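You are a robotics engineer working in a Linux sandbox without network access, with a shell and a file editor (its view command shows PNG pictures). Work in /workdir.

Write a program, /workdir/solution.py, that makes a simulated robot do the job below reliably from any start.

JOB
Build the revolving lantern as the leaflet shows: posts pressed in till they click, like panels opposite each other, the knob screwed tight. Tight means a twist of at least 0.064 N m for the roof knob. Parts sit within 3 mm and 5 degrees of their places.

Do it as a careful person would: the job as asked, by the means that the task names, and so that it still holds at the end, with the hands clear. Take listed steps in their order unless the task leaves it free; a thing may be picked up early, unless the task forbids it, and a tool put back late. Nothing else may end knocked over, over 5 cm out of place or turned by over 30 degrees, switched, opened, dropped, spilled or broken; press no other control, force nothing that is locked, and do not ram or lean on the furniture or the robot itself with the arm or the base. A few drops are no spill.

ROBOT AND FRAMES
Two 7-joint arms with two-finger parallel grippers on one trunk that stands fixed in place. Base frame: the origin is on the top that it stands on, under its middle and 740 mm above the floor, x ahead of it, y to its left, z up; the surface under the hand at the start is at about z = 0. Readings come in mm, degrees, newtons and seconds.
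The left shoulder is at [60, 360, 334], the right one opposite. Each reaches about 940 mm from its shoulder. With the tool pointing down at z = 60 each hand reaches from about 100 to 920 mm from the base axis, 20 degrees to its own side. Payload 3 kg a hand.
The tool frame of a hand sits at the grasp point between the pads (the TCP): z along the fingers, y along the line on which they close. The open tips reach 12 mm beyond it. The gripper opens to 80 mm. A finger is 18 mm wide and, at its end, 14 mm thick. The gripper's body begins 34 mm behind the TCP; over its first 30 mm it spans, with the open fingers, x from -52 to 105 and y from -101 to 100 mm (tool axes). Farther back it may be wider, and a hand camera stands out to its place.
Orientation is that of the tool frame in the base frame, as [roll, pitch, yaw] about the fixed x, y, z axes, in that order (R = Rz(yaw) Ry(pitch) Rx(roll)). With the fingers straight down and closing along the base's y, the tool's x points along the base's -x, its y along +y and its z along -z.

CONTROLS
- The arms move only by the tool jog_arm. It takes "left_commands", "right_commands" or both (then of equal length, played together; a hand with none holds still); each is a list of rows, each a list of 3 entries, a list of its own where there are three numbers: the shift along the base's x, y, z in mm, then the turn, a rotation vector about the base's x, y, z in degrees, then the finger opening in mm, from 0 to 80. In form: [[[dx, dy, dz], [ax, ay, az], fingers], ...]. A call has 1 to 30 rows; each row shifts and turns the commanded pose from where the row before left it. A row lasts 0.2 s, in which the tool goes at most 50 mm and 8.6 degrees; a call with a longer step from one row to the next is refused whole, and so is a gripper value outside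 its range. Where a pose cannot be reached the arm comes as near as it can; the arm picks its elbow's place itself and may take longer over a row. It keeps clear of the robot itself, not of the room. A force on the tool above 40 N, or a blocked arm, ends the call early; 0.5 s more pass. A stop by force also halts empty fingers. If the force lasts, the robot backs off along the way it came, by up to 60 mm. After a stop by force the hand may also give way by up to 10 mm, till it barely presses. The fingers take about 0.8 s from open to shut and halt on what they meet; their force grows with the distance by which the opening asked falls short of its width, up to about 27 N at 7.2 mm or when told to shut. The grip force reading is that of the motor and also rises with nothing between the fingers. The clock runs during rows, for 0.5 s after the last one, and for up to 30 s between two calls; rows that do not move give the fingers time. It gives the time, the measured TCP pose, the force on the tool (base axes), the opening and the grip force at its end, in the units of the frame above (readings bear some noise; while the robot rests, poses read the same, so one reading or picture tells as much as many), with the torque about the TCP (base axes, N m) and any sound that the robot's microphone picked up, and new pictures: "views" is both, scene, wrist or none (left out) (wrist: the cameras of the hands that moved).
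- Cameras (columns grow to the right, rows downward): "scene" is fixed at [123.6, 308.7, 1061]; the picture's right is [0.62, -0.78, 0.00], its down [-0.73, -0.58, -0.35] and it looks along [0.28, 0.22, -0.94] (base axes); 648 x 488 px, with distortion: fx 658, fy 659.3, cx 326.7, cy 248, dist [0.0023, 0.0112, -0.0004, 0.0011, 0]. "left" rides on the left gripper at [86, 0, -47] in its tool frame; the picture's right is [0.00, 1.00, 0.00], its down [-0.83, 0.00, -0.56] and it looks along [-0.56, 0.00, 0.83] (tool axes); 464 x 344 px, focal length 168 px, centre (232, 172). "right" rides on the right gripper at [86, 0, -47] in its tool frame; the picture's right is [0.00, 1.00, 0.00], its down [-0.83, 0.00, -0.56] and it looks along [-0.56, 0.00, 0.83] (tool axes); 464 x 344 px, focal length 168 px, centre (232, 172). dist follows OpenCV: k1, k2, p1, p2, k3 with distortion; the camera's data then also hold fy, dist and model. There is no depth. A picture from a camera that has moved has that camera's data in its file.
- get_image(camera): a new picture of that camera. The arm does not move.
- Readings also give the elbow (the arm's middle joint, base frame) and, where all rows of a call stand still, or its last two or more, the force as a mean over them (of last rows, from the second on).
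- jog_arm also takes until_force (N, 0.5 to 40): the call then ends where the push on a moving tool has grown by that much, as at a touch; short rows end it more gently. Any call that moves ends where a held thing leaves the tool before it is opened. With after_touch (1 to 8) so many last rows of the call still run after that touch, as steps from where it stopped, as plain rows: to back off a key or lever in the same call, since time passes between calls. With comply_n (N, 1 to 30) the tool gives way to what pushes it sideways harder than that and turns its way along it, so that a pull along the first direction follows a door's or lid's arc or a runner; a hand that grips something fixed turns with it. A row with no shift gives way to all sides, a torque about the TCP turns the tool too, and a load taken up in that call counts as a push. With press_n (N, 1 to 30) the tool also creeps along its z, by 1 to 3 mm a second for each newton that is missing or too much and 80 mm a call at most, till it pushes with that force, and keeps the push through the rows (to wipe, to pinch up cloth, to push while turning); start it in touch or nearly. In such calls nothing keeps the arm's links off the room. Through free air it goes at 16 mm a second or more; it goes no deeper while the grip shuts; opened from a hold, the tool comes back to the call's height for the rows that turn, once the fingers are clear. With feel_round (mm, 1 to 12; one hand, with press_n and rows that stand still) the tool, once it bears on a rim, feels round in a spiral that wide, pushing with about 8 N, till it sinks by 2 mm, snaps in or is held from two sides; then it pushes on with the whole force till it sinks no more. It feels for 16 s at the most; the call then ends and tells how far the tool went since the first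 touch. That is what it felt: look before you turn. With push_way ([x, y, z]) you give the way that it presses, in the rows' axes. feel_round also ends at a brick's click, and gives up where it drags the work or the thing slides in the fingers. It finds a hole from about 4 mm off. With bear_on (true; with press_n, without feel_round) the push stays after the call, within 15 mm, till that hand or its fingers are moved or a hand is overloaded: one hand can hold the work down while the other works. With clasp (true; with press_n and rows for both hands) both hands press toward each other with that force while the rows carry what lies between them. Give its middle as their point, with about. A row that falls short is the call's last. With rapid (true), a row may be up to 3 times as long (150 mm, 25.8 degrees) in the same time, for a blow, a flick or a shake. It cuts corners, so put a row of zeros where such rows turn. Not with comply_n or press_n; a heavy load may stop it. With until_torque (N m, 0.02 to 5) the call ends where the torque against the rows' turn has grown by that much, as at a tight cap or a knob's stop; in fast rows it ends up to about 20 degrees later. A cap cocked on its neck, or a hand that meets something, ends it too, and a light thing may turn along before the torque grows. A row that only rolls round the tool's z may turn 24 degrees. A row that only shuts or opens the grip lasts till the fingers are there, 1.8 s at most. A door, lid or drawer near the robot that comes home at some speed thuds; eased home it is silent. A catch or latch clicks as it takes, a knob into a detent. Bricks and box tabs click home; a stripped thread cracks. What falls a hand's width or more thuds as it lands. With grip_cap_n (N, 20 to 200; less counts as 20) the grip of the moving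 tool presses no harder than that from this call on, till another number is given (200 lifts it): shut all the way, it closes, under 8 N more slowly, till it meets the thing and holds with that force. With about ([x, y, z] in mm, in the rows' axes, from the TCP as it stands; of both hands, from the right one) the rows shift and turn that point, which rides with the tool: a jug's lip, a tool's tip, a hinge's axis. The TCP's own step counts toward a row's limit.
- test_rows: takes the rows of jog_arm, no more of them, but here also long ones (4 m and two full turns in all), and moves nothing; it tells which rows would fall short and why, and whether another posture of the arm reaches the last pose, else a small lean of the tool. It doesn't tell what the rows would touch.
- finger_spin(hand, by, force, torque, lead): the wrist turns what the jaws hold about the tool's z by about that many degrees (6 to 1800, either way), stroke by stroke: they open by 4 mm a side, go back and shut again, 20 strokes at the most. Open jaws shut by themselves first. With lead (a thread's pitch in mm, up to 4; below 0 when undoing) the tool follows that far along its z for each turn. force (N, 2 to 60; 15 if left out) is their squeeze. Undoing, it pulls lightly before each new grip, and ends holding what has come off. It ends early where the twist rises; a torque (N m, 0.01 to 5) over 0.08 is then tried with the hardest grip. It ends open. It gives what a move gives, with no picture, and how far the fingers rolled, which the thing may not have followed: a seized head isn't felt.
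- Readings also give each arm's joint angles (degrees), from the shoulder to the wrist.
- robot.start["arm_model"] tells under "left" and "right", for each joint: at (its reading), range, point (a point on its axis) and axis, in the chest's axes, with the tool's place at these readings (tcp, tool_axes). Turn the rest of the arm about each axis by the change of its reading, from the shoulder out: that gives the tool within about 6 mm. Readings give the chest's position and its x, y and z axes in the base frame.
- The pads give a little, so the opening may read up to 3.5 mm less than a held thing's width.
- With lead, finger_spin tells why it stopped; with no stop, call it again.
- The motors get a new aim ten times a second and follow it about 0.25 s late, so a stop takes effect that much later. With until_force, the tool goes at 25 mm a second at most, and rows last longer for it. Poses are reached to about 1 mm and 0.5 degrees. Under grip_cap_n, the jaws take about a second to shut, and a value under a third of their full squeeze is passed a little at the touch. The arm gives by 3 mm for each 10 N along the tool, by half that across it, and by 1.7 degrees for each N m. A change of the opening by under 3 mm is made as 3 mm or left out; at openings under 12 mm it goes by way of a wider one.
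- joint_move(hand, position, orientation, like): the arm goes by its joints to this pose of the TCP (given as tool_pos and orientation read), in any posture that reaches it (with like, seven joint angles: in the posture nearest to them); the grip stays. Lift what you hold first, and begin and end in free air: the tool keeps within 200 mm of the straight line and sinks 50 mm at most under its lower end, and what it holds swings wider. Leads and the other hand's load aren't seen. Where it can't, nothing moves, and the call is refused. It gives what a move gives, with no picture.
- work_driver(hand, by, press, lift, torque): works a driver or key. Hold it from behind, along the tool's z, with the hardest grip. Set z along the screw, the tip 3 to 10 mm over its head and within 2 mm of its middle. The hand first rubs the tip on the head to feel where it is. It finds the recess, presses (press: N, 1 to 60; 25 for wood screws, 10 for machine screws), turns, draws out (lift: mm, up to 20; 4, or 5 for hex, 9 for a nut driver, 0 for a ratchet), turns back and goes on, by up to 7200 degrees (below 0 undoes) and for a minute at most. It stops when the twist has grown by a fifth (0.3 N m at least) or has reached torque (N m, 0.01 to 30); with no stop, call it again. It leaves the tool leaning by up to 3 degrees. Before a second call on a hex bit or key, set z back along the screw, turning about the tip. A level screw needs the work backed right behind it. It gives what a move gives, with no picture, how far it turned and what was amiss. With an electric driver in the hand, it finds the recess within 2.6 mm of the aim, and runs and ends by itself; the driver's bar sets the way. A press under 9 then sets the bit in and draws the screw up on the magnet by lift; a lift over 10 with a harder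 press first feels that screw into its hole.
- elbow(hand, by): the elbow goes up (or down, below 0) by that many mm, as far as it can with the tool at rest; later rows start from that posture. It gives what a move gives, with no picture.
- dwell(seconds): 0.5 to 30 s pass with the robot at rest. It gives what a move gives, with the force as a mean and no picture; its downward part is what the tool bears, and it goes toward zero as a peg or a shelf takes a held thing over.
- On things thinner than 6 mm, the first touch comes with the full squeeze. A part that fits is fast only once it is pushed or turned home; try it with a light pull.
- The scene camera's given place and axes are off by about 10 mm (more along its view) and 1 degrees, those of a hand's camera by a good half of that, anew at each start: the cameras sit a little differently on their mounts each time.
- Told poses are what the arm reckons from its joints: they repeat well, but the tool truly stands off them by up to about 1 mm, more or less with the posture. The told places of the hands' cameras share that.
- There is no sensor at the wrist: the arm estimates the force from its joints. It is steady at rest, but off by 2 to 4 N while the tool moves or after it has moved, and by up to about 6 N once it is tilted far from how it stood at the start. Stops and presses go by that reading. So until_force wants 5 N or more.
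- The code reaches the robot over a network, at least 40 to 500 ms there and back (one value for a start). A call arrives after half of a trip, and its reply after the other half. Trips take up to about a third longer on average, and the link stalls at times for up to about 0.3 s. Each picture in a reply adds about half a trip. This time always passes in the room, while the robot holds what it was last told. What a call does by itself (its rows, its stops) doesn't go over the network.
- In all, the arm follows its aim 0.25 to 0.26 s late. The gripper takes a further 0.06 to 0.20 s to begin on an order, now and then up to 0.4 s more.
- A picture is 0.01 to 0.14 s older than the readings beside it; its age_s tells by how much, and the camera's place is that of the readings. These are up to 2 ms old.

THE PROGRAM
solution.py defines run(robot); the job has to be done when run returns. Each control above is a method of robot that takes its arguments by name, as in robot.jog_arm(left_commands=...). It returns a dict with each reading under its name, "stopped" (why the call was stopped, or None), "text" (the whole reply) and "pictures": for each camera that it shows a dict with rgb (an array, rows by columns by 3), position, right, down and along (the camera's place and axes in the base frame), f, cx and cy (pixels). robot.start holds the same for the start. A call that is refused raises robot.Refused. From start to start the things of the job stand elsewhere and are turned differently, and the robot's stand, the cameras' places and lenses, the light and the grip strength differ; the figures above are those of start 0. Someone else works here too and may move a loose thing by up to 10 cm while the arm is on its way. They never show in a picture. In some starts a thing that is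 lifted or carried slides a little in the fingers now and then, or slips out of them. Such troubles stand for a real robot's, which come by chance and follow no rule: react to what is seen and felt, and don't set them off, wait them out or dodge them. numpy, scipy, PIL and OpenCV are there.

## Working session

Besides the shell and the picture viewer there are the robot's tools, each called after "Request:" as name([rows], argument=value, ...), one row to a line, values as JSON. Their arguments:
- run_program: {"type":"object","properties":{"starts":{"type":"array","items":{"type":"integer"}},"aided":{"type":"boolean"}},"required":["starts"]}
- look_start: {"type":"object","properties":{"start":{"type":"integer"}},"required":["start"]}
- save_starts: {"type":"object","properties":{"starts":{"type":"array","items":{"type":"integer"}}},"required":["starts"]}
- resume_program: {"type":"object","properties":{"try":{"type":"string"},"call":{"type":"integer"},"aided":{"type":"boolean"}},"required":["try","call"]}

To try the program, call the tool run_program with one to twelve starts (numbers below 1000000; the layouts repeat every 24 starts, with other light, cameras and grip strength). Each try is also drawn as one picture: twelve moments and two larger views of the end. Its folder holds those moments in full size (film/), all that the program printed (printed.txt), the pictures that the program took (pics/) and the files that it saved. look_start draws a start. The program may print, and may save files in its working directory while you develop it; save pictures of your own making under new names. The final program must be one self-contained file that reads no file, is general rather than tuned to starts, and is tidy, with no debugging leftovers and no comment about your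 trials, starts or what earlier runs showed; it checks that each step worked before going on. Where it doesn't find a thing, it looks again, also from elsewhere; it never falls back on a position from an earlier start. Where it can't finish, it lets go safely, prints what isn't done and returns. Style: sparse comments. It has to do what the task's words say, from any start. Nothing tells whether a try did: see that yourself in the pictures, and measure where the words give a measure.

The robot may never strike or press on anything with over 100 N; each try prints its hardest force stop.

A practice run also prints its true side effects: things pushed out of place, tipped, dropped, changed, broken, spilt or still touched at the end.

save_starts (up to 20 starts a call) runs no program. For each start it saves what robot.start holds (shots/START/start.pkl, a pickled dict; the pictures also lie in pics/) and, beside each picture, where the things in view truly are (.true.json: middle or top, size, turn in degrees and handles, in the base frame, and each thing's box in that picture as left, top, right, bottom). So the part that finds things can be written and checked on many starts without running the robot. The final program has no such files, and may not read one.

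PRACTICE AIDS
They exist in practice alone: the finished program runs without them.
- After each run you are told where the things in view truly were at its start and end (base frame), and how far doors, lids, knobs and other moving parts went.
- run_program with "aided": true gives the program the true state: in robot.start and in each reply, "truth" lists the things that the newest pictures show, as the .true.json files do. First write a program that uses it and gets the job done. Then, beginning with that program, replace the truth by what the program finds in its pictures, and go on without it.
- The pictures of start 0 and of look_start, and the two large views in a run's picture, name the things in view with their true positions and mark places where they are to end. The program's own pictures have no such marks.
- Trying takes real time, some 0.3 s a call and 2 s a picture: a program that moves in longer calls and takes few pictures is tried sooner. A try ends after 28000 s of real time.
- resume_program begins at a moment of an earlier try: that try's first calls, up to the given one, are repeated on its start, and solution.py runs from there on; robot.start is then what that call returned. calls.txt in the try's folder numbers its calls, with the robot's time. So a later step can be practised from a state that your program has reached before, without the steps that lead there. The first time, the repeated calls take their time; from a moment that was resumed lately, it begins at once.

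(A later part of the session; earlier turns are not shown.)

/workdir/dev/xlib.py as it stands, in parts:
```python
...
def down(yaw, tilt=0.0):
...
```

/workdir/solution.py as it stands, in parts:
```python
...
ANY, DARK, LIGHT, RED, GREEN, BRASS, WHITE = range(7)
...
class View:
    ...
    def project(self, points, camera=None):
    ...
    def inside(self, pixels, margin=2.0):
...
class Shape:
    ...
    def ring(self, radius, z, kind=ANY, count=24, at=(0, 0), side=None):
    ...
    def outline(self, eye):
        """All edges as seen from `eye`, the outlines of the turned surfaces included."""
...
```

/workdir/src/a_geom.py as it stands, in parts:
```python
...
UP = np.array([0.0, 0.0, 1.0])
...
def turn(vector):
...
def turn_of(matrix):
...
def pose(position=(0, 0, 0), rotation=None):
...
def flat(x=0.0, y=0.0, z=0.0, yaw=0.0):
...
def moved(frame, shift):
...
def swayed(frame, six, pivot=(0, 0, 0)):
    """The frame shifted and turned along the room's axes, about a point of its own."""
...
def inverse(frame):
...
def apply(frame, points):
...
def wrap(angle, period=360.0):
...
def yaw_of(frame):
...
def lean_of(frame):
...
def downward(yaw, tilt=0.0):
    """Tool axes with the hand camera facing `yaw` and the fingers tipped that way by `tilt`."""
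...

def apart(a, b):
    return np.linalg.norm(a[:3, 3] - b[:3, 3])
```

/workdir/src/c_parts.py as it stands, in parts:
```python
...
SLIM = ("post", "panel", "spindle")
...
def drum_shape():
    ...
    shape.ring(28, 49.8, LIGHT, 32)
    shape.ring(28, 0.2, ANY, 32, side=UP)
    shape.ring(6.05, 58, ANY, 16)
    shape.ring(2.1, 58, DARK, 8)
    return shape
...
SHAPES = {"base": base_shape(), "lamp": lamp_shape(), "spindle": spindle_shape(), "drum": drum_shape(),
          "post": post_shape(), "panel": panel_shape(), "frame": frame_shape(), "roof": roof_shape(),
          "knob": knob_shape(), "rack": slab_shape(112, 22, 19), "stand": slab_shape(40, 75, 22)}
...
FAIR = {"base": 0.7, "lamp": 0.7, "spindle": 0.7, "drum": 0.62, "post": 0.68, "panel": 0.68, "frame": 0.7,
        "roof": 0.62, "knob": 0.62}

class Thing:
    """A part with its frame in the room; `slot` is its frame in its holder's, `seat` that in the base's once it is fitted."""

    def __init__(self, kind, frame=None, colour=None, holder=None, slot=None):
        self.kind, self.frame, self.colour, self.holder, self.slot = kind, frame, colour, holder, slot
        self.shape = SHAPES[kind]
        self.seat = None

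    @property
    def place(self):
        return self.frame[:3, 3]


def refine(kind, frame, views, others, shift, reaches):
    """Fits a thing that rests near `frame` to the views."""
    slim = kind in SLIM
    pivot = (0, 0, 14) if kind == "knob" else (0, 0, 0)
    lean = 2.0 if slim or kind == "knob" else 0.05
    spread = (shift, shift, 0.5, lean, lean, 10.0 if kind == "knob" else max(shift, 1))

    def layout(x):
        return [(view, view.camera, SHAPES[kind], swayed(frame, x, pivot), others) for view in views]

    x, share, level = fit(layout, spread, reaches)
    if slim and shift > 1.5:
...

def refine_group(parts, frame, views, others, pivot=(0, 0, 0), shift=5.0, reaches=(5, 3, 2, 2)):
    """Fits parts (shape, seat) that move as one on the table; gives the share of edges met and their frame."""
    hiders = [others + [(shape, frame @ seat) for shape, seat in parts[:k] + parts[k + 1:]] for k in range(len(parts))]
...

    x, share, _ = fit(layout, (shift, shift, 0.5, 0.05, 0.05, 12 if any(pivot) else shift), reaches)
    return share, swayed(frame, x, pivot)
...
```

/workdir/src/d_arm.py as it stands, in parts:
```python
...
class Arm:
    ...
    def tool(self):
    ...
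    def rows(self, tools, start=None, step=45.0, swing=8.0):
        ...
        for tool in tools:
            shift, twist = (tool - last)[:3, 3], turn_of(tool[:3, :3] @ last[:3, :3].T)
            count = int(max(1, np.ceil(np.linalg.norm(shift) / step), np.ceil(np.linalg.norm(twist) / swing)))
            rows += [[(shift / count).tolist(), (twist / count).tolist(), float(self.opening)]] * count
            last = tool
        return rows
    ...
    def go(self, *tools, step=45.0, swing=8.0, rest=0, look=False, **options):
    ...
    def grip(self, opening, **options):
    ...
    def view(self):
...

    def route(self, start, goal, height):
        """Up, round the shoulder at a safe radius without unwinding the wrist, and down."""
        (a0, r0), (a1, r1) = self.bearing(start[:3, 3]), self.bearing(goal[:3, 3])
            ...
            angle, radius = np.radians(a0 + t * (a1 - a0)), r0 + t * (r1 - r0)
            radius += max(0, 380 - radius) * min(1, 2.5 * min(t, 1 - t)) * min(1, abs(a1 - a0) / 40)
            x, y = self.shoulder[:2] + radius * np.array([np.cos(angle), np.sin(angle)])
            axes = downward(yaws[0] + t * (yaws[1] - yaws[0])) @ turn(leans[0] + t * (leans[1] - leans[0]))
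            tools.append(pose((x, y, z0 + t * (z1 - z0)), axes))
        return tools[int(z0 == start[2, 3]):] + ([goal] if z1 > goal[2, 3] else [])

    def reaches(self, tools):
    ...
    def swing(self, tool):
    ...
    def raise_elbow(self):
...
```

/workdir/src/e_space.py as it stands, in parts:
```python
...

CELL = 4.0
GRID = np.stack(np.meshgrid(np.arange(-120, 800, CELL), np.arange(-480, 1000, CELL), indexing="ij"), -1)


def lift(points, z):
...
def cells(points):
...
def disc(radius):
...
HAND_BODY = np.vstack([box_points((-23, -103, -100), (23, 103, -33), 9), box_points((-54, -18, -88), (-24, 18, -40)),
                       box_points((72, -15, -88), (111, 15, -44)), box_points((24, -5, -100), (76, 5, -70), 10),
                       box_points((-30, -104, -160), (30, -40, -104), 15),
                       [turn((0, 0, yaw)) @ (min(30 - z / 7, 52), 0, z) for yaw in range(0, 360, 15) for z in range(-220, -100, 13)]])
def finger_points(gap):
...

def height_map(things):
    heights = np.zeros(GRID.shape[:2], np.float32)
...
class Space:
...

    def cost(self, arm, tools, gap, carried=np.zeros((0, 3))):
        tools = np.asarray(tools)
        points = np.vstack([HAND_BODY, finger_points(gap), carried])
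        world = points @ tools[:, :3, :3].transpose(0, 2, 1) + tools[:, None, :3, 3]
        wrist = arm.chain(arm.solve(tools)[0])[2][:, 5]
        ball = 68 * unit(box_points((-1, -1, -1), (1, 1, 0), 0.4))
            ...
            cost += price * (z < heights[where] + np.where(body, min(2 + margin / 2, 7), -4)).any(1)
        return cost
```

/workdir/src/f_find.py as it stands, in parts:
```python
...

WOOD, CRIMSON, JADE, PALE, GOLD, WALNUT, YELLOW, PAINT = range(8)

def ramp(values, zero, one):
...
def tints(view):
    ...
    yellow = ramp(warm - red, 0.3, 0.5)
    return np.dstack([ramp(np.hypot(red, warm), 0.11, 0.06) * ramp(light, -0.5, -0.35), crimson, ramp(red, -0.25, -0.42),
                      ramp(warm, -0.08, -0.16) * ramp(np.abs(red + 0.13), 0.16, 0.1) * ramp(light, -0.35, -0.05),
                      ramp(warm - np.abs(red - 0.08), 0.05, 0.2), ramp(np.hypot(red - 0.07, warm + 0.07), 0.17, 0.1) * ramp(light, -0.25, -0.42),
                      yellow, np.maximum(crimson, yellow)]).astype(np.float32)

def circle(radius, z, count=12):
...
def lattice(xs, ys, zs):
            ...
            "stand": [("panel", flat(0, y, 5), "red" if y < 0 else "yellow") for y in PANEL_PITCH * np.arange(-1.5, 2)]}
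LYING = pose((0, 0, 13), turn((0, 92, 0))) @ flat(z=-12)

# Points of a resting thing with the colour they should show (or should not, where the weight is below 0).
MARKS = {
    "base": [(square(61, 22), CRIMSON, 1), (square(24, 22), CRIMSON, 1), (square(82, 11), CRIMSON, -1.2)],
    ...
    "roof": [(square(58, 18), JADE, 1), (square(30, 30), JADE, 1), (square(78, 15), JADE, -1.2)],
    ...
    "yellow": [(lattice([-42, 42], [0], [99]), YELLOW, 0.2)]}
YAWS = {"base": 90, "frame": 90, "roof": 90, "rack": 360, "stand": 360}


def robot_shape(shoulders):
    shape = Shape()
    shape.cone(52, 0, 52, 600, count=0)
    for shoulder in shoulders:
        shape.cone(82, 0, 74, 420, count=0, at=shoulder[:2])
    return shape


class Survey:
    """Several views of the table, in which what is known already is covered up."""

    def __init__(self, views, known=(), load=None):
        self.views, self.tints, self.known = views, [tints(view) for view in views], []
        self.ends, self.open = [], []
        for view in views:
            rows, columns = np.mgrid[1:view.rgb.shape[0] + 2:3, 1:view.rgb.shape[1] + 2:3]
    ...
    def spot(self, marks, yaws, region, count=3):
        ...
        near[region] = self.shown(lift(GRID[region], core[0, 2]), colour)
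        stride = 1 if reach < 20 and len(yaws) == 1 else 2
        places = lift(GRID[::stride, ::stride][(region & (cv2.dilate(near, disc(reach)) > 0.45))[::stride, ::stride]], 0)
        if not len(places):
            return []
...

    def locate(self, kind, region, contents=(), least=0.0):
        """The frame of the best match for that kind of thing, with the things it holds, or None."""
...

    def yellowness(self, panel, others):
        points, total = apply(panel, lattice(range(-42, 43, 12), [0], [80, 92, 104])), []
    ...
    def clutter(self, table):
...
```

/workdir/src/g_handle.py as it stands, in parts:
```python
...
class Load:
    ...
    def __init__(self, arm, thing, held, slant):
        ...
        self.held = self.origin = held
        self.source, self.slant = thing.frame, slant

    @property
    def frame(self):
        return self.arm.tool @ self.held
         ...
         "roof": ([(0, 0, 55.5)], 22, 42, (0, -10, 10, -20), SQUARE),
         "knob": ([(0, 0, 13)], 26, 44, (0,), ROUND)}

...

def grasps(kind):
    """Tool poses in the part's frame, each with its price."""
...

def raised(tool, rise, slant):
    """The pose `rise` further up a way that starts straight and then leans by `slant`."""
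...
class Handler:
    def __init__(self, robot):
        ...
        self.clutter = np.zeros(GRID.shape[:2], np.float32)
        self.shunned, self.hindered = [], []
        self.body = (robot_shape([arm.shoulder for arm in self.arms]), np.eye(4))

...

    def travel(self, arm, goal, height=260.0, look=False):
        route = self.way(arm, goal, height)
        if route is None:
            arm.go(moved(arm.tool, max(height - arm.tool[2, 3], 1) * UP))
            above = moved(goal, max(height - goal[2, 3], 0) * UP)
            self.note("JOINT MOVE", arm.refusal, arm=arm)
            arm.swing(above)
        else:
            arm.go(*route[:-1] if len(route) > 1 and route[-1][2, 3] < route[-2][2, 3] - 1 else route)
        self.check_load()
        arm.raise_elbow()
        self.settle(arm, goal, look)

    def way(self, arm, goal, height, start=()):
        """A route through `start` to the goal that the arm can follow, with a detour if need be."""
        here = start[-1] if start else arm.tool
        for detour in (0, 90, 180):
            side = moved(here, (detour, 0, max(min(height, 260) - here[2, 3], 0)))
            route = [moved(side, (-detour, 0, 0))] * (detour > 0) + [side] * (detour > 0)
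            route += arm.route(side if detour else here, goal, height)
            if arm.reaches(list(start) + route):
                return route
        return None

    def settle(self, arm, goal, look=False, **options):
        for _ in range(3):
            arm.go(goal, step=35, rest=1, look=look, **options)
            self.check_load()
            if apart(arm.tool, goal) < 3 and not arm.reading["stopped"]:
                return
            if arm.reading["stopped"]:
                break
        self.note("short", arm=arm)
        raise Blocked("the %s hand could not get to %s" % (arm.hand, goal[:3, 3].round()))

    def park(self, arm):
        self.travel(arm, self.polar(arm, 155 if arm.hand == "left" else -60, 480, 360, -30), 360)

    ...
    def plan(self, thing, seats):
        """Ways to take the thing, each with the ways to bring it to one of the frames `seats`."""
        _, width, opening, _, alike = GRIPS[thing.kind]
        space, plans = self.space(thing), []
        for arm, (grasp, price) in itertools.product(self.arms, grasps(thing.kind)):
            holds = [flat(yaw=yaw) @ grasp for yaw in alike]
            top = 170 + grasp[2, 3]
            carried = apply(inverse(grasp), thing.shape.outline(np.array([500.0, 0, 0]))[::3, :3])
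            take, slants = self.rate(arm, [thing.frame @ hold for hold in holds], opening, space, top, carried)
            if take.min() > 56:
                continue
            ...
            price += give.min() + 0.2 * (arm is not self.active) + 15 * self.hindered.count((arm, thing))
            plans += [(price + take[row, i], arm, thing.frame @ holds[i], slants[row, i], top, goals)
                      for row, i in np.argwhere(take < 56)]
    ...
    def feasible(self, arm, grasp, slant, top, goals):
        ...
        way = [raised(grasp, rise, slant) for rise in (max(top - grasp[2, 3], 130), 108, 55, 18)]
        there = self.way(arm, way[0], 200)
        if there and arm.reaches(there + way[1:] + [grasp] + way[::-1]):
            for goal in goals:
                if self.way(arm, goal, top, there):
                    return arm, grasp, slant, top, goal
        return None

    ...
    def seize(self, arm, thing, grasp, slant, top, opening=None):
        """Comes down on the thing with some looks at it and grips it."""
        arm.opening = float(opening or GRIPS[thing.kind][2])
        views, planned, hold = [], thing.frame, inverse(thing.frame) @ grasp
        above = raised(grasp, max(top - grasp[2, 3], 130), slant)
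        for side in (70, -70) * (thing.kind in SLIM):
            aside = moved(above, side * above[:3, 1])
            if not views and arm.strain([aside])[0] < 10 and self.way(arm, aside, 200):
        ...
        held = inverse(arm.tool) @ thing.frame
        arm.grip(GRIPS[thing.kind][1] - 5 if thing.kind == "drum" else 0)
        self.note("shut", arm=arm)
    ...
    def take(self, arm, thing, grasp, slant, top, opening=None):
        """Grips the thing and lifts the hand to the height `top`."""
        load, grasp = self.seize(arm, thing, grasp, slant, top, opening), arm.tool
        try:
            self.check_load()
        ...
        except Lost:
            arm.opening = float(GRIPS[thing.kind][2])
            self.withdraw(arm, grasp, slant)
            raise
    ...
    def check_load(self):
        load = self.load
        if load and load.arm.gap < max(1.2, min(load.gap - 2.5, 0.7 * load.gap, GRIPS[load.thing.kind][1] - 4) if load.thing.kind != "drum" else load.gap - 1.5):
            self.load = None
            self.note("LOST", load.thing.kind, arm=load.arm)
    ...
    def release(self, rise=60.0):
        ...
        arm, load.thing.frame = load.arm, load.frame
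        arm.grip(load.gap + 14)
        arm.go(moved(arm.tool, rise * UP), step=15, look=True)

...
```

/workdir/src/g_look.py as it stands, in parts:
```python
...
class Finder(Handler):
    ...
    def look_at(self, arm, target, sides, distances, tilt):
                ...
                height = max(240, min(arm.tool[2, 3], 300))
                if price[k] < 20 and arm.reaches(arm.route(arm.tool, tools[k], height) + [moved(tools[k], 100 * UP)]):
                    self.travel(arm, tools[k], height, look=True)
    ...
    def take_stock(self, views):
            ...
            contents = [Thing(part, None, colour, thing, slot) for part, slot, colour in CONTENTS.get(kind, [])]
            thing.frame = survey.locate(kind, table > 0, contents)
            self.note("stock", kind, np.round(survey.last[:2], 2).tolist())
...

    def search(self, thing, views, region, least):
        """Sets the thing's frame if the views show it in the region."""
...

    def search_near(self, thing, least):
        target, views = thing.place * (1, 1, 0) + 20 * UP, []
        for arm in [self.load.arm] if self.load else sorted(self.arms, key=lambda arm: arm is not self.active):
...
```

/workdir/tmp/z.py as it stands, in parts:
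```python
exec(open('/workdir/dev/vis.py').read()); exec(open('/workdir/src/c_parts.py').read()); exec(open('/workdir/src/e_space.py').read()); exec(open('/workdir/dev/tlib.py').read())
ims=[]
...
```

View /workdir/tmp/a.png

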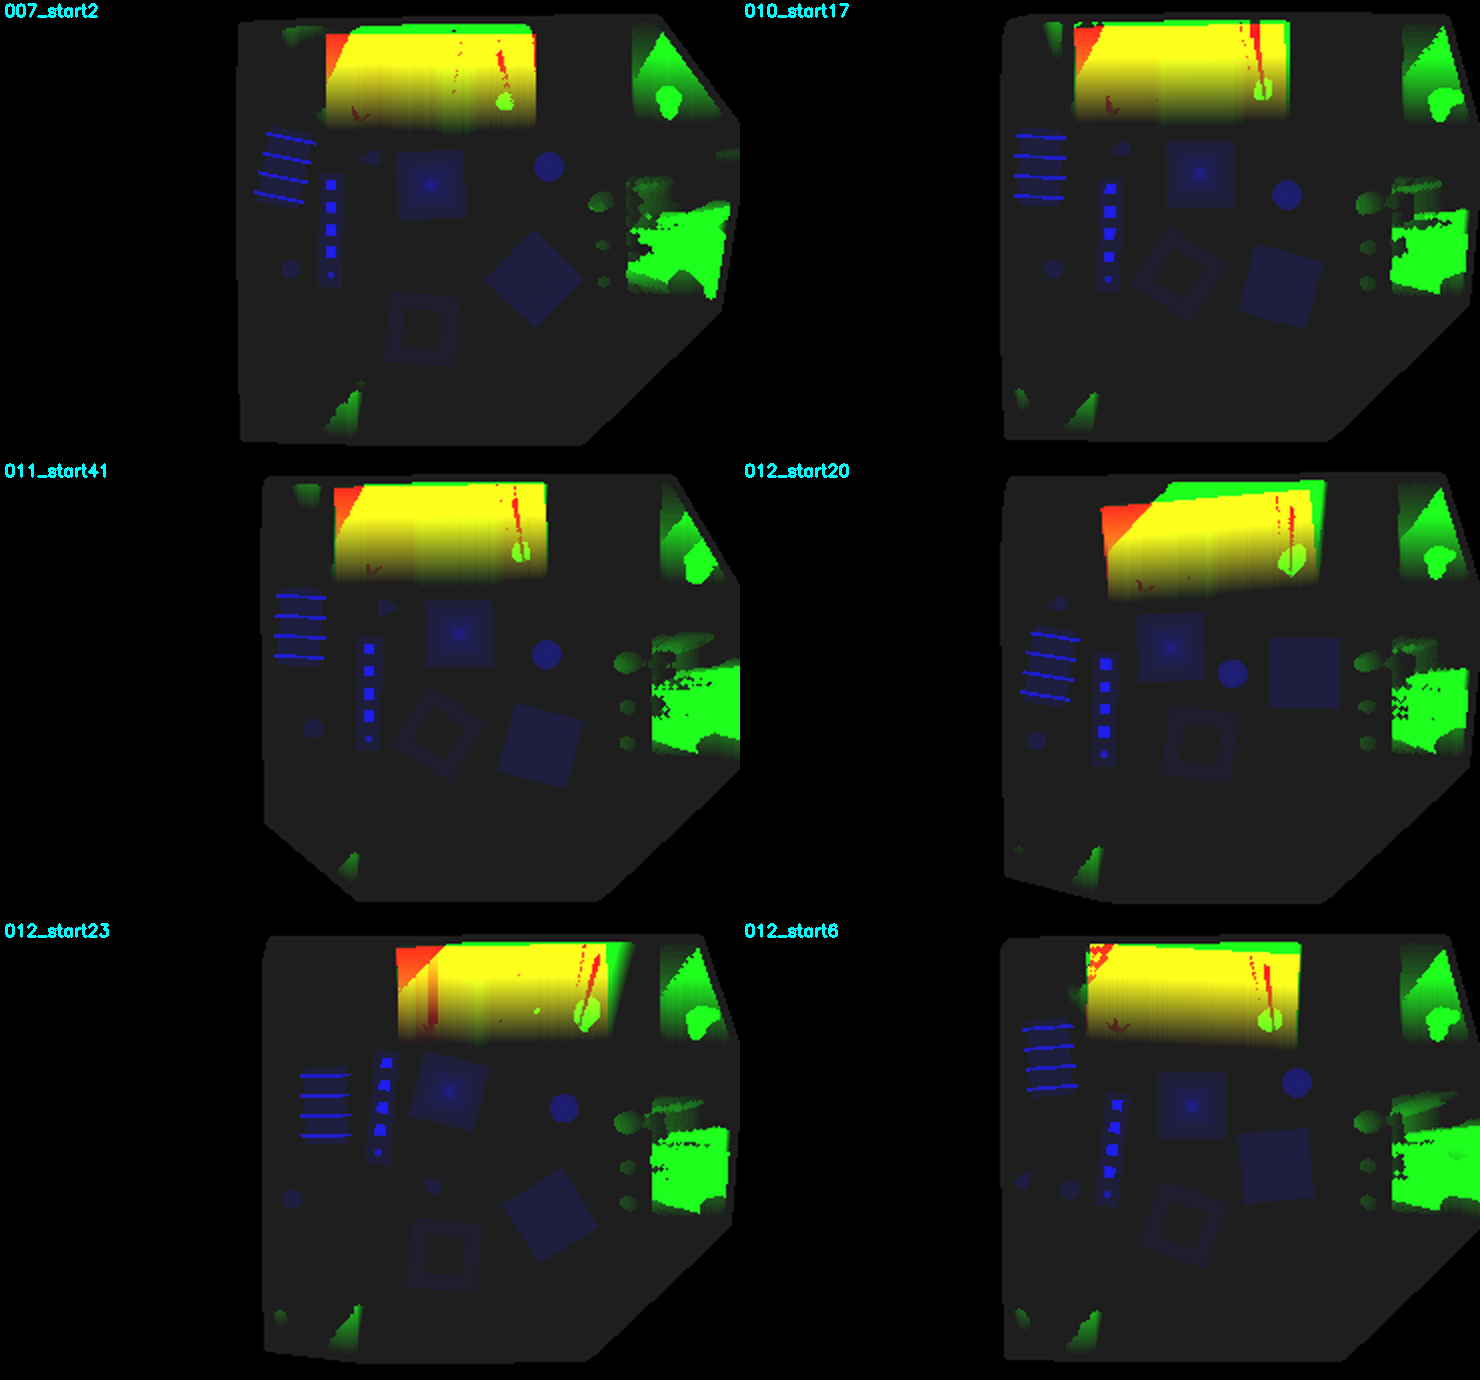

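```bash
cd /workdir && cp -r src tmp/src_v020 && python3 - <<'E'
import re
def sub(f,a,b,n=1):
    s=open(f).read(); assert s.count(a)>=1,(f,a); open(f,'w').write(s.replace(a,b) if n==0 else s.replace(a,b,n))
A,B,C,D,Es,F,G,L,H=['src/'+x for x in ('a_geom.py','b_vision.py','c_parts.py','d_arm.py','e_space.py','f_find.py','g_handle.py','g_look.py','h_build.py')]

# geometry
sub(A,'''def apart(a, b):
    return np.linalg.norm(a[:3, 3] - b[:3, 3])
''','''def apart(a, b):
    return np.linalg.norm(a[:3, 3] - b[:3, 3])


def stride(a, b, step, swing):
    """The shift and the turn of the equal steps from one pose to another, and their number."""
    shift, twist = (b - a)[:3, 3], turn_of(b[:3, :3] @ a[:3, :3].T)
    count = int(max(1, np.ceil(np.linalg.norm(shift) / step), np.ceil(np.linalg.norm(twist) / swing)))
    return shift / count, twist / count, count
''')
sub(D,'''            shift, twist = (tool - last)[:3, 3], turn_of(tool[:3, :3] @ last[:3, :3].T)
            count = int(max(1, np.ceil(np.linalg.norm(shift) / step), np.ceil(np.linalg.norm(twist) / swing)))
            rows += [[(shift / count).tolist(), (twist / count).tolist(), float(self.opening)]] * count
''','''            shift, twist, count = stride(last, tool, step, swing)
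            rows += [[shift.tolist(), twist.tolist(), float(self.opening)]] * count
''')
sub(D,'''    def route(self, start, goal, height):
        """Up, round the shoulder at a safe radius without unwinding the wrist, and down."""''','''    def arc(self, start, goal, height, reach):
        """Poses from over the start to over the goal: round the shoulder, within `reach` and without winding the wrist up."""''')
sub(D,'''            radius += max(0, 380 - radius) * min(1, 2.5 * min(t, 1 - t)) * min(1, abs(a1 - a0) / 40)
''','''            radius += (np.clip(radius, 380, reach) - radius) * min(1, 2.5 * min(t, 1 - t)) * min(1, abs(a1 - a0) / 40)
''')
sub(D,'''        return tools[int(z0 == start[2, 3]):] + ([goal] if z1 > goal[2, 3] else [])
''','''        return tools
''')

# space
sub(Es,'''    def cost(self, arm, tools, gap, carried=np.zeros((0, 3))):
        tools = np.asarray(tools)
        points = np.vstack([HAND_BODY, finger_points(gap), carried])
        world = points @ tools[:, :3, :3].transpose(0, 2, 1) + tools[:, None, :3, 3]
''','''    def headroom(self, route, gap, carried):
        """The height to which the route has to be raised to pass over everything."""
        tools = route[:1]
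        for a, b in zip(route, route[1:]):
            shift, twist, count = stride(a, b, 20, 10)
            tools += [swayed(a, k * np.append(shift, twist)) for k in range(1, count + 1)]
        world = hand_points(tools, gap, carried)
        short = (np.maximum(self.levels[3], self.clutter[1])[cells(world)] + 14 - world[..., 2]).max(1)
        return np.where(short > 0, np.array(tools)[:, 2, 3] + short, 0).max()

    def cost(self, arm, tools, gap, carried=NOTHING):
        world = hand_points(tools, gap, carried)
''')
sub(Es,'''        return cost
''','''        return cost + 60 * (z.min(1) < -1.5)
''')
sub(Es,'''def height_map(things):''','''def hand_points(tools, gap, carried=NOTHING):
    tools = np.asarray(tools)
    return np.vstack([HAND_BODY, finger_points(gap), carried]) @ tools[:, :3, :3].transpose(0, 2, 1) + tools[:, None, :3, 3]


def least_height(tilt):
    """How low the tool can go over the table at that tilt."""
    z = hand_points([pose(rotation=downward(0, tilt))], 0)[0, :, 2]
    return max(5 - z[:len(HAND_BODY)].min(), 1 - z.min())


def height_map(things):''')
sub(Es,'''CELL = 4.0
''','''CELL = 4.0
NOTHING = np.zeros((0, 3))
''')

# parts
sub(C,'''    shape.ring(28, 0.2, ANY, 32, side=UP)
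''','''    shape.ring(28, 0.2, ANY, 32, side=UP)
    shape.ring(26.2, 0, DARK, 24)
''')
sub(C,'''

class Thing:''','''MIDDLE = {"lamp": 11.0, "spindle": 52.0, "drum": 28.0, "post": 68.0, "knob": 12.0}


class Thing:''')
sub(C,'''        self.shape = SHAPES[kind]
        self.seat = None
''','''        self.shape, self.grip, self.seat = SHAPES[kind], kind, None
''')
sub(C,'''        return self.frame[:3, 3]


def refine(''','''        return self.frame[:3, 3]

    @property
    def fallen(self):
        return lean_of(self.frame) > 15

    def points(self, frame):
        return apply(frame, self.shape.outline(np.array([500.0, 0, 0]))[::3, :3])


def refine(''')
sub(C,'''    slim = kind in SLIM
    pivot = (0, 0, 14) if kind == "knob" else (0, 0, 0)
    lean = 2.0 if slim or kind == "knob" else 0.05
    spread = (shift, shift, 0.5, lean, lean, 10.0 if kind == "knob" else max(shift, 1))
''','''    fallen = lean_of(frame) > 15
    slim = kind in SLIM and not fallen
    pivot = (0, 0, MIDDLE.get(kind, 0) * fallen)
    lean = 2.0 if slim or fallen else 0.05
    spread = (shift, shift, 1.0 if fallen else 0.5, lean, lean, 10.0 if fallen else max(shift, 1))
''')
sub(C,'''def refine_group(parts, frame, views, others, pivot=(0, 0, 0), shift=5.0, reaches=(5, 3, 2, 2)):
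    """Fits parts (shape, seat) that move as one on the table; gives the share of edges met and their frame."""''',
'''def refine_group(parts, frame, views, others, spread, pivot=(0, 0, 0), reaches=(5, 3, 2, 2)):
    """Fits parts (shape, seat) that move as one; gives the share of edges met and their frame."""''')
sub(C,'''(shift, shift, 0.5, 0.05, 0.05, 12 if any(pivot) else shift), reaches)''','''spread, reaches)''')

# finding
sub(F,'''WOOD, CRIMSON, JADE, PALE, GOLD, WALNUT, YELLOW, PAINT = range(8)''','''WOOD, CRIMSON, JADE, PALE, GOLD, WALNUT, YELLOW, PAINT, FOREIGN = range(9)''')
sub(F,'''    return np.dstack([ramp(np.hypot(red, warm), 0.11, 0.06) * ramp(light, -0.5, -0.35), crimson, ramp(red, -0.25, -0.42),''','''    bare = ramp(np.hypot(red, warm), 0.11, 0.06) * ramp(light, -0.5, -0.35)
    return np.dstack([bare, crimson, ramp(red, -0.25, -0.42),''')
sub(F,'''yellow, np.maximum(crimson, yellow)])''','''yellow, np.maximum(crimson, yellow), 1 - bare])''')
sub(F,'''LYING = pose((0, 0, 13), turn((0, 92, 0))) @ flat(z=-12)
''','')
sub(F,'''YAWS = {"base": 90, "frame": 90, "roof": 90, "rack": 360, "stand": 360}
''','''YAWS = {"base": 90, "frame": 90, "roof": 90, "rack": 360, "stand": 360}


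def rests(kind, lean, height, pitch):
    return [flat(yaw=yaw) @ pose((0, 0, height), turn((0, lean, 0))) @ flat(z=-MIDDLE[kind]) for yaw in range(0, 360, pitch)]


# For things that have fallen over: their marks, the yaws to try these at, and the frames they may have there.
FALLEN = {
    "knob": (MARKS["knob"], [0], rests("knob", 92, 13, 30)),
    "lamp": (MARKS["lamp"], [0], rests("lamp", 90, 18, 24) + rests("lamp", 180, 10.6, 360)),
    "drum": ([(circle(14, 34), FOREIGN, 1), (circle(22, 36), PALE, 0.6), (circle(54, 0), WOOD, 0.5), (circle(50, 30), PALE, -0.6)],
             [0], rests("drum", 90, 28, 24) + rests("drum", 171, 30.5, 60) + rests("drum", 180, 30, 360)),
    "post": ([(lattice(range(-52, 53, 13), [0], [14]), GOLD, 1), (lattice(range(-48, 49, 24), [-24, 24], [9]), GOLD, -0.8),
              (lattice([-82, 82], [0], [9]), GOLD, -0.4)], range(0, 180, 5), rests("post", 90, 9, 180)),
    "spindle": ([(lattice(range(-45, 46, 6), [0], [6]), GOLD, 1), (lattice(range(-40, 41, 20), [-15, 15], [6]), GOLD, -0.8),
                 (lattice([-62, 62], [0], [6]), GOLD, -0.2)], range(0, 180, 3), rests("spindle", 91.7, 6.3, 180))}
''')
sub(F,'''        stride = 1 if reach < 20 and len(yaws) == 1 else 2
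        places = lift(GRID[::stride, ::stride][(region & (cv2.dilate(near, disc(reach)) > 0.45))[::stride, ::stride]], 0)
''','''        every = 1 if reach < 20 else 2
        places = lift(GRID[::every, ::every][(region & (cv2.dilate(near, disc(reach)) > 0.45))[::every, ::every]], 0)
''')
s=open(F).read()
a=s.index('    def locate(self'); b=s.index('    def yellowness')
s=s[:a]+'''    def candidates(self, marks, yaws, region, least):
        """The best few spots, each with its score, the views that show it and what may hide it."""
        found = self.spot(marks, yaws, region)
        return [(score, frame, [view for view in self.views if view.inside(view.project(frame[:3, 3]), 8)],
                 [(shape, where) for shape, where in self.known if apart(where, frame) < 300 or not where[:3, 3].any()])
                for score, frame in found if score >= max(least, found[0][0] - 0.15)]

    def standing(self, kind, region, contents):
        marks = [(apply(thing.slot, points), colour, weight) for thing in contents
                 for points, colour, weight in MARKS[thing.kind] + MARKS.get(thing.colour, [])] + MARKS[kind]
        parts = [(SHAPES[kind], np.eye(4))] + [(thing.shape, thing.slot) for thing in contents]
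        return [(score, *refine_group(parts, frame, views, others, (5, 5, 0.5, 0.05, 0.05, 5)))
                for score, frame, views, others in self.candidates(marks, range(0, YAWS.get(kind, 1), 6), region, 0.42)]

    def toppled(self, kind, region):
        marks, yaws, frames = FALLEN[kind]
        parts, pivot, results = [(SHAPES[kind], np.eye(4))], (0, 0, MIDDLE[kind]), []
        for score, frame, views, others in self.candidates(marks, yaws, region, 0.3):
            fits = [refine_group(parts, frame @ rest, views, others, (6, 6, 0.5, 0.05, 0.05, 12), pivot, (7, 4, 2, 2))
                    for rest in frames]
            fits.sort(key=lambda entry: -entry[0])
            if fits[0][0] < FAIR[kind] + 0.08:
                propped = [refine_group(parts, start, views, others, (6, 6, 6, 12, 12, 12), pivot, (7, 5, 3, 2, 2))
                           for _, start in fits[:3]]
                fits += [(share - 0.06, fitted) for share, fitted in propped]
            results += [(score, *entry) for entry in fits]
        return results

    def locate(self, kind, region, contents=(), least=0.0, fallen=False):
        """The frame of the best match for that kind of thing, with the things it holds, or None."""
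        results = [(score, share + 0.06 * fallen, frame) for score, share, frame in self.standing(kind, region, contents)
                   ] if kind not in SLIM else []
        if fallen:
            results += self.toppled(kind, region)
        results = sorted((entry for entry in results if entry[1] >= least), key=lambda entry: -0.5 * entry[0] - entry[1])
        self.last = [(r[0], r[1], lean_of(r[2])) for r in results]
        return results[0][2] if results else None

'''+s[b:]
open(F,'w').write(s)
sub(L,'''survey.locate(kind, table > 0, contents)''','''survey.locate(kind, table > 0, contents, fallen=kind == "knob")''')
sub(L,'''arm.reaches(arm.route(arm.tool, tools[k], height) + [moved(tools[k], 100 * UP)]):''','''self.way(arm, tools[k], height, onward=[moved(tools[k], 100 * UP)]):''')
s=open(L).read()
a=s.index('    def search(self'); b=s.index('    def search_near')
s=s[:a]+'''    def search_holder(self, thing, views, region, least):
        """Finds the rack or stand again, and gives the thing's frame if it is in its slot."""
        holder = thing.holder
        contents = [t for t in self.things if t.holder is holder and t is not thing]
        survey = Survey(views, self.around(thing.place, thing, holder, *contents, radius=2000))
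        frame = survey.locate(holder.kind, region, contents, 0.3)
        self.note("search", holder.kind, np.round(survey.last[:3], 2).tolist(), None if frame is None else frame[:3, 3])
        if frame is not None and (contents or apart(frame, holder.frame) < 20):
            half = flat(yaw=180 * (abs(wrap(yaw_of(frame) - yaw_of(holder.frame))) > 90))
            holder.frame = frame @ half if apart(frame, holder.frame) < 20 else frame
            for part in contents:
                part.frame = holder.frame @ part.slot
        share, frame = self.refit(thing, views, frame=holder.frame @ thing.slot)
        return frame if share > least else None

    def search(self, thing, views, region, least):
        """Sets the thing's frame if the views show it in the region."""
        frame = self.search_holder(thing, views, region, max(least, 0.5)) if thing.holder else None
        if frame is None and thing.kind != "panel":
            unknown = [thing] + [t for t in self.things if thing is self.base and t.seat is not None]
            unknown += [self.load.thing] if self.load else []
            survey = Survey(views, self.around(thing.place, *unknown, radius=2000), self.load)
            frame = survey.locate(thing.kind, region, least=least, fallen=thing.kind in FALLEN)
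            self.note("search", thing.kind, np.round(survey.last[:4], 2).tolist(), None if frame is None else frame[:3, 3],
                      entries=[(v, v.camera, thing.shape, thing.frame if frame is None else frame, survey.known) for v in views])
        if frame is None:
            return False
        if thing is self.base:
            self.place_lantern(frame @ flat(yaw=90 * round(wrap(yaw_of(thing.frame) - yaw_of(frame)) / 90)))
        else:
            thing.frame = frame
        return True

'''+s[b:]
open(L,'w').write(s)
sub(L,'''        target, views = thing.place * (1, 1, 0) + 20 * UP, []''','''        target, views = apply(thing.frame, (0, 0, MIDDLE.get(thing.kind, 0))) * (1, 1, 0) + 20 * UP, []''')

# handling
s=open(G).read()
a=s.index('    def travel(self'); b=s.index('    def settle(')
s=s[:a]+'''    def travel(self, arm, goal, height=260.0, look=False):
        route = self.way(arm, goal, height)
        if route is None:
            height = max(height, 300) + 60
            arm.go(moved(arm.tool, max(height - arm.tool[2, 3], 1) * UP))
            self.note("JOINT MOVE", arm.refusal, arm=arm)
            arm.swing(moved(goal, max(height - goal[2, 3], 0) * UP))
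        else:
            arm.go(*route[:-1])
        self.check_load()
        if arm.reading["stopped"]:
            self.note("BUMP", arm=arm)
            self.caution += 40
            raise Blocked("the %s hand met something on its way" % arm.hand)
        arm.raise_elbow()
        self.settle(arm, goal, look)

    def way(self, arm, goal, height, start=(), onward=()):
        """A route through `start` to the goal that clears all things and that the arm can follow, also `onward`."""
        here, load = start[-1] if start else arm.tool, self.load
        space = self.space(*[load.thing] if load else [])
        carried = load.thing.points(load.held) if load and load.arm is arm else NOTHING
        routes = []
        for detour, reach in ((0, 2000), (0, 520), (90, 2000), (180, 2000)):
            def across(z):
                side = moved(here, (detour, 0, max(min(z, 300) - here[2, 3], 0)))
                return [moved(side, (-detour, 0, 0)), side] * (detour > 0) + arm.arc(side if detour else here, goal, z, reach)

            z = height + self.caution
            z = max(z, space.headroom(across(z), arm.opening, carried))
            routes.append((z + 25 * (reach < 2000) + 2 * detour, across(z) + [goal]))
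        for _, route in sorted(routes, key=lambda entry: entry[0]):
            if arm.reaches(list(start) + route + list(onward)):
                return route
        return None

'''+s[b:]
a=s.index('def grasps(kind)'); b=s.index('def raised(')
s=s[:a]+'''def grasps(thing):
    """Tool poses in the part's frame, each with its price."""
    kind = thing.grip
    points, _, _, tilts, _ = GRIPS[kind]
    yaws = {"frame": (0, 180), "roof": (0, 15, -15, 30, -30)}.get(kind, (0,))
    for (rank, point), tilt, yaw in itertools.product(enumerate(points), tilts, yaws):
        shift = np.zeros(3)
        if kind in ("lamp", "frame", "roof", "tip") or (kind == "spindle" and rank):
            shift[[0, 2]] = -(10 - 9 * rank if kind == "lamp" else 6) * np.sin(np.radians(tilt)), tip_depth(tilt) - 12
        if not thing.fallen:
            yield pose(point + turn((0, 0, yaw)) @ shift, downward(yaw, tilt)), 3 * rank + abs(tilt) / 12 + abs(wrap(yaw, 180)) / 30
    if thing.fallen:
        lean = lean_of(thing.frame)
        for z, tilt in itertools.product((112, 100) if kind == "post" else (74, 64), (45, 50, 35, 20, 0, -20)):
            aside = max(least_height(tilt - lean) - apply(thing.frame, (0, 0, z))[2], 0)
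            if aside < 11.5:
                yield pose((-aside, 0, z), downward(0, tilt)), abs(tilt) / 12 + aside / 4


'''+s[b:]
open(G,'w').write(s)
sub(G,'''         "knob": ([(0, 0, 13)], 26, 44, (0,), ROUND)}''','''         "knob": ([(0, 0, 13)], 26, 44, (0,), ROUND),
         "tip": ([(0, 0, 71)], 4, 22, (0, -10, 10), ROUND)}''')
sub(G,'''        self.shunned, self.hindered = [], []
''','''        self.shunned, self.hindered, self.caution = [], [], 0.0
''')
sub(G,'''        _, width, opening, _, alike = GRIPS[thing.kind]
        space, plans = self.space(thing), []
        for arm, (grasp, price) in itertools.product(self.arms, grasps(thing.kind)):''','''        _, width, opening, _, alike = GRIPS[thing.grip]
        space, plans = self.space(thing), []
        for arm, (grasp, price) in itertools.product(self.arms, grasps(thing)):''')
sub(G,'''            carried = apply(inverse(grasp), thing.shape.outline(np.array([500.0, 0, 0]))[::3, :3])
            take, slants = self.rate(arm, [thing.frame @ hold for hold in holds], opening, space, top, carried)
''','''            tools = thing.frame @ np.array(holds)
            take, slants = self.rate(arm, tools, opening, space, top, thing.points(inverse(grasp)))
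            take += 25 * np.abs(tools[:, 2, 1]) * thing.fallen
''')
sub(G,'''arm, thing.frame @ holds[i], slants[row, i], top, goals)''','''arm, tools[i], slants[row, i], top, goals)''')
sub(G,'''        there = self.way(arm, way[0], 200)
        if there and arm.reaches(there + way[1:] + [grasp] + way[::-1]):
            for goal in goals:
                if self.way(arm, goal, top, there):
                    return arm, grasp, slant, top, goal
''','''        there = self.way(arm, way[0], 200, onward=way[1:] + [grasp] + way[::-1])
        for goal in goals if there else []:
            if self.way(arm, goal, top, there):
                return arm, grasp, slant, top, goal
''')
sub(G,'''float(opening or GRIPS[thing.kind][2])''','''float(opening or GRIPS[thing.grip][2])''')
sub(G,'''(thing.kind in SLIM):
            aside''','''(thing.kind in SLIM and not thing.fallen):
            aside''')
sub(G,'''arm.grip(GRIPS[thing.kind][1] - 5 if thing.kind == "drum" else 0)''','''arm.grip(GRIPS["drum"][1] - 5 if thing.grip == "drum" else 0)''')
sub(G,'''        load, grasp = self.seize(arm, thing, grasp, slant, top, opening), arm.tool
''','''        load, grasp = self.seize(arm, thing, grasp, slant, top, opening), arm.tool
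''')
sub(G,'''            arm.opening = float(GRIPS[thing.kind][2])
''','''            arm.opening = float(opening or GRIPS[thing.grip][2])
''')
sub(G,'''        if load and load.arm.gap < max(1.2, min(load.gap - 2.5, 0.7 * load.gap, GRIPS[load.thing.kind][1] - 4) if load.thing.kind != "drum" else load.gap - 1.5):
''','''        if load and load.arm.gap < load.least:
''')
sub(G,'''        self.source, self.slant = thing.frame, slant
''','''        self.source, self.slant = thing.frame, slant
        width = GRIPS[thing.grip][1]
        self.least = width - 3.7 if thing.grip == "drum" else max(1.2, min(self.gap - 2.5, 0.7 * self.gap, width - 4))
''')
sub(G,'''        arm.grip(load.gap + 14)
        arm.go(moved(arm.tool, rise * UP), step=15, look=True)''','''        arm.grip(load.gap + (10 if load.thing.kind == "panel" else 14))
        arm.go(moved(arm.tool, rise * UP), step=15, look=True)''')
E
sed -n '/^FITS/,/^$/p' src/h_build.py; tmp/n.sh 020_start1 . 220 | tail -32; tmp/n.sh 020 '^seat' 200 | awk '{print}' | head -50;  tmp/n.sh 020 'clicked|MISS'
```

```text
FITS = {"lamp": (8, 4, 8), "spindle": (16, 6, 0), "drum": (67, 6, 0), "post": (13, 6, 0), "panel": (110, 18, 6),
        "frame": (14, 3, 10), "roof": (10, 3, 10), "knob": (11, 12, 0)}

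#141 lantern [-0.24 0.16 0.13 -0.01 0.04 -0.02] 0.88
off [-0.19 -0.25 -0.64] [-1.28 -0.26 0.02]
#142 held knob 0.73 1.46 1.59
 err knob [-0.4 -0.1 1.1] tilt 2 1.3
#143 lantern [ 0.12 -0.1 -0.45 -0. 0.03 0.06] 0.89
off [-0. 1.04 -0.5 ] [ 0.64 -1.19 -0.04]
in 204.20 r t918 [325. -85.3 217. ] F[-2.8 -0.8 1. ] gap 24.8/28 TOUCH4
spin 203.20 r t971 [325.2 -86.1 216. ] F[-1.6 2. -1.2] gap 38.9/0 fingers rolled: 360.0 | strokes: 7
#144 lantern [ 0.08 0.29 0.2 -0.02 -0.01 -1.48] 0.90
 truth lantern base [324.0, -85.0, 11.0] -102.00 0 [0.0, 22.0]
 truth lantern roof [324.0, -86.0, 172.0] -104.00 0 [136.0, 208.0]
 truth roof knob [324.0, -86.0, 220.0] 34.00 0 [202.0, 238.0]
spin 201.12 r t1035 [326. -83.8 213.9] F[-2.4 0.6 -0.6] gap 38.9/0 fingers rolled: 590.0 | strokes: 9
#145 lantern [-0.76 0.95 0.09 -0.08 -0.02 0.1 ] 0.81
 truth lantern base [324.0, -85.0, 11.0] -102.00 0 [0.0, 22.0]
 truth lantern roof [323.0, -85.0, 172.0] -102.00 0 [136.0, 208.0]
 truth roof knob [323.0, -85.0, 219.0] 162.00 0 [201.0, 237.0]
spin 200.30 r t1102 [325.1 -85.3 213.1] F[-1.2 1.1 -1.4] gap 38.6/0 fingers rolled: 301.0 | strokes: 8
#146 lantern [ 0.37 0.8 0.5 -0. 0.01 -0.28] 0.94
 truth lantern base [324.0, -85.0, 11.0] -102.00 0 [0.0, 22.0]
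 truth lantern roof [325.0, -85.0, 172.0] -103.00 0 [136.0, 208.0]
 truth roof knob [325.0, -85.0, 218.0] -161.00 0 [200.0, 236.0]
spin 198.90 r t1170 [325.5 -84.6 211.7] F[-1.1 -1. -0.2] gap 38.6/0 fingers rolled: 339.0 | strokes: 10
#147 lantern [ 1.56 1.28 0.28 -0.01 -0. -1.47] 0.69
 truth lantern base [324.0, -85.0, 11.0] -102.00 0 [0.0, 22.0]
 truth lantern roof [325.0, -85.0, 172.0] -104.00 0 [136.0, 208.0]
 truth roof knob [325.0, -85.0, 217.0] -139.00 0 [199.0, 235.0]
spin 198.52 r t1182 [325.9 -85.8 211.3] F[-1.4 0.2 -1.4] gap 38.6/0 fingers rolled: 180.0 | strokes: 2
#148 lantern [ 1.24 0.21 0.68 0.01 0.04 -0.33] 0.75
 truth lantern base [324.0, -85.0, 11.0] -102.00 0 [0.0, 22.0]
 truth lantern roof [326.0, -86.0, 172.0] -102.00 0 [136.0, 208.0]
 truth roof knob [326.0, -86.0, 216.0] 42.00 0 [198.0, 234.0]
seat lamp 0.91 [-0.7 -0.77 0.56] [-0. 0. -0.]
seat post 0.83 [ 0.1 -0.26 -0.16] [-0.13 -0.1 0.2 ]
seat post 0.86 [ 0.14 -0.15 -0.48] [-0.07 -0.31 0.27]
seat post 0.90 [-0.12 -0.12 -0.59] [-0.03 -0.28 -0.31]
seat post 0.90 [ 0.11 -0.03 -0.4 ] [-0.13 0.13 0.64]
seat panel 0.97 [-0.17 0.02 0.03] [-0.14 -0.45 0.21]
seat panel 1.00 [-0.17 0.15 -0.02] [ 0.21 -0.31 -0.22]
seat panel 1.00 [-0.23 -0.63 0.01] [-0.79 -0.57 -0.2 ]
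seat panel 1.00 [-0.13 0.89 0.02] [ 0.49 -0.11 0.12]
seat frame 0.89 [-0.32 0.1 0.02] [ 0.01 -0.04 -0.02]
seat roof 0.94 [-0. -0.38 0.28] [-0.01 0.02 0.13]
seat lamp 0.98 [-0.82 -1.32 1.03] [-0. 0. -0.]
seat lamp 1.00 [0.18 1.03 0.61] [-0. -0. -0.]
seat post 0.91 [-0.21 -0.06 -0.46] [-0.06 -0.13 -0.36]
seat post 0.92 [ 0.21 -0.16 -0.21] [-0.09 -0.14 0.22]
seat post 0.86 [-0.03 -0.13 -0.46] [-0.02 -0.26 0.16]
seat post 0.89 [-0.08 -0.16 -0.32] [0.03 0.07 0.2 ]
seat panel 0.97 [-0.05 -0.65 0.03] [-0.39 -0.17 0.15]
seat panel 1.00 [-0.47 -0.51 -0.15] [ 0.12 -1.16 -0.34]
seat panel 1.00 [-0.44 0.26 -0.1 ] [ 0.38 -1.1 0.04]
seat panel 1.00 [-0.17 0.03 0.02] [ 0.35 -0.48 0.17]
seat frame 0.91 [ 0.11 -0.52 0.08] [ 0.01 -0. -0.43]
seat roof 0.98 [-0.41 -0.24 0.23] [ 0.01 -0. -0.32]
clicked True
clicked True
clicked True
clicked True
MISS spindle 9.99
MISS spindle 7.17
MISS spindle 9.00
clicked True
clicked True
clicked True
clicked True
```

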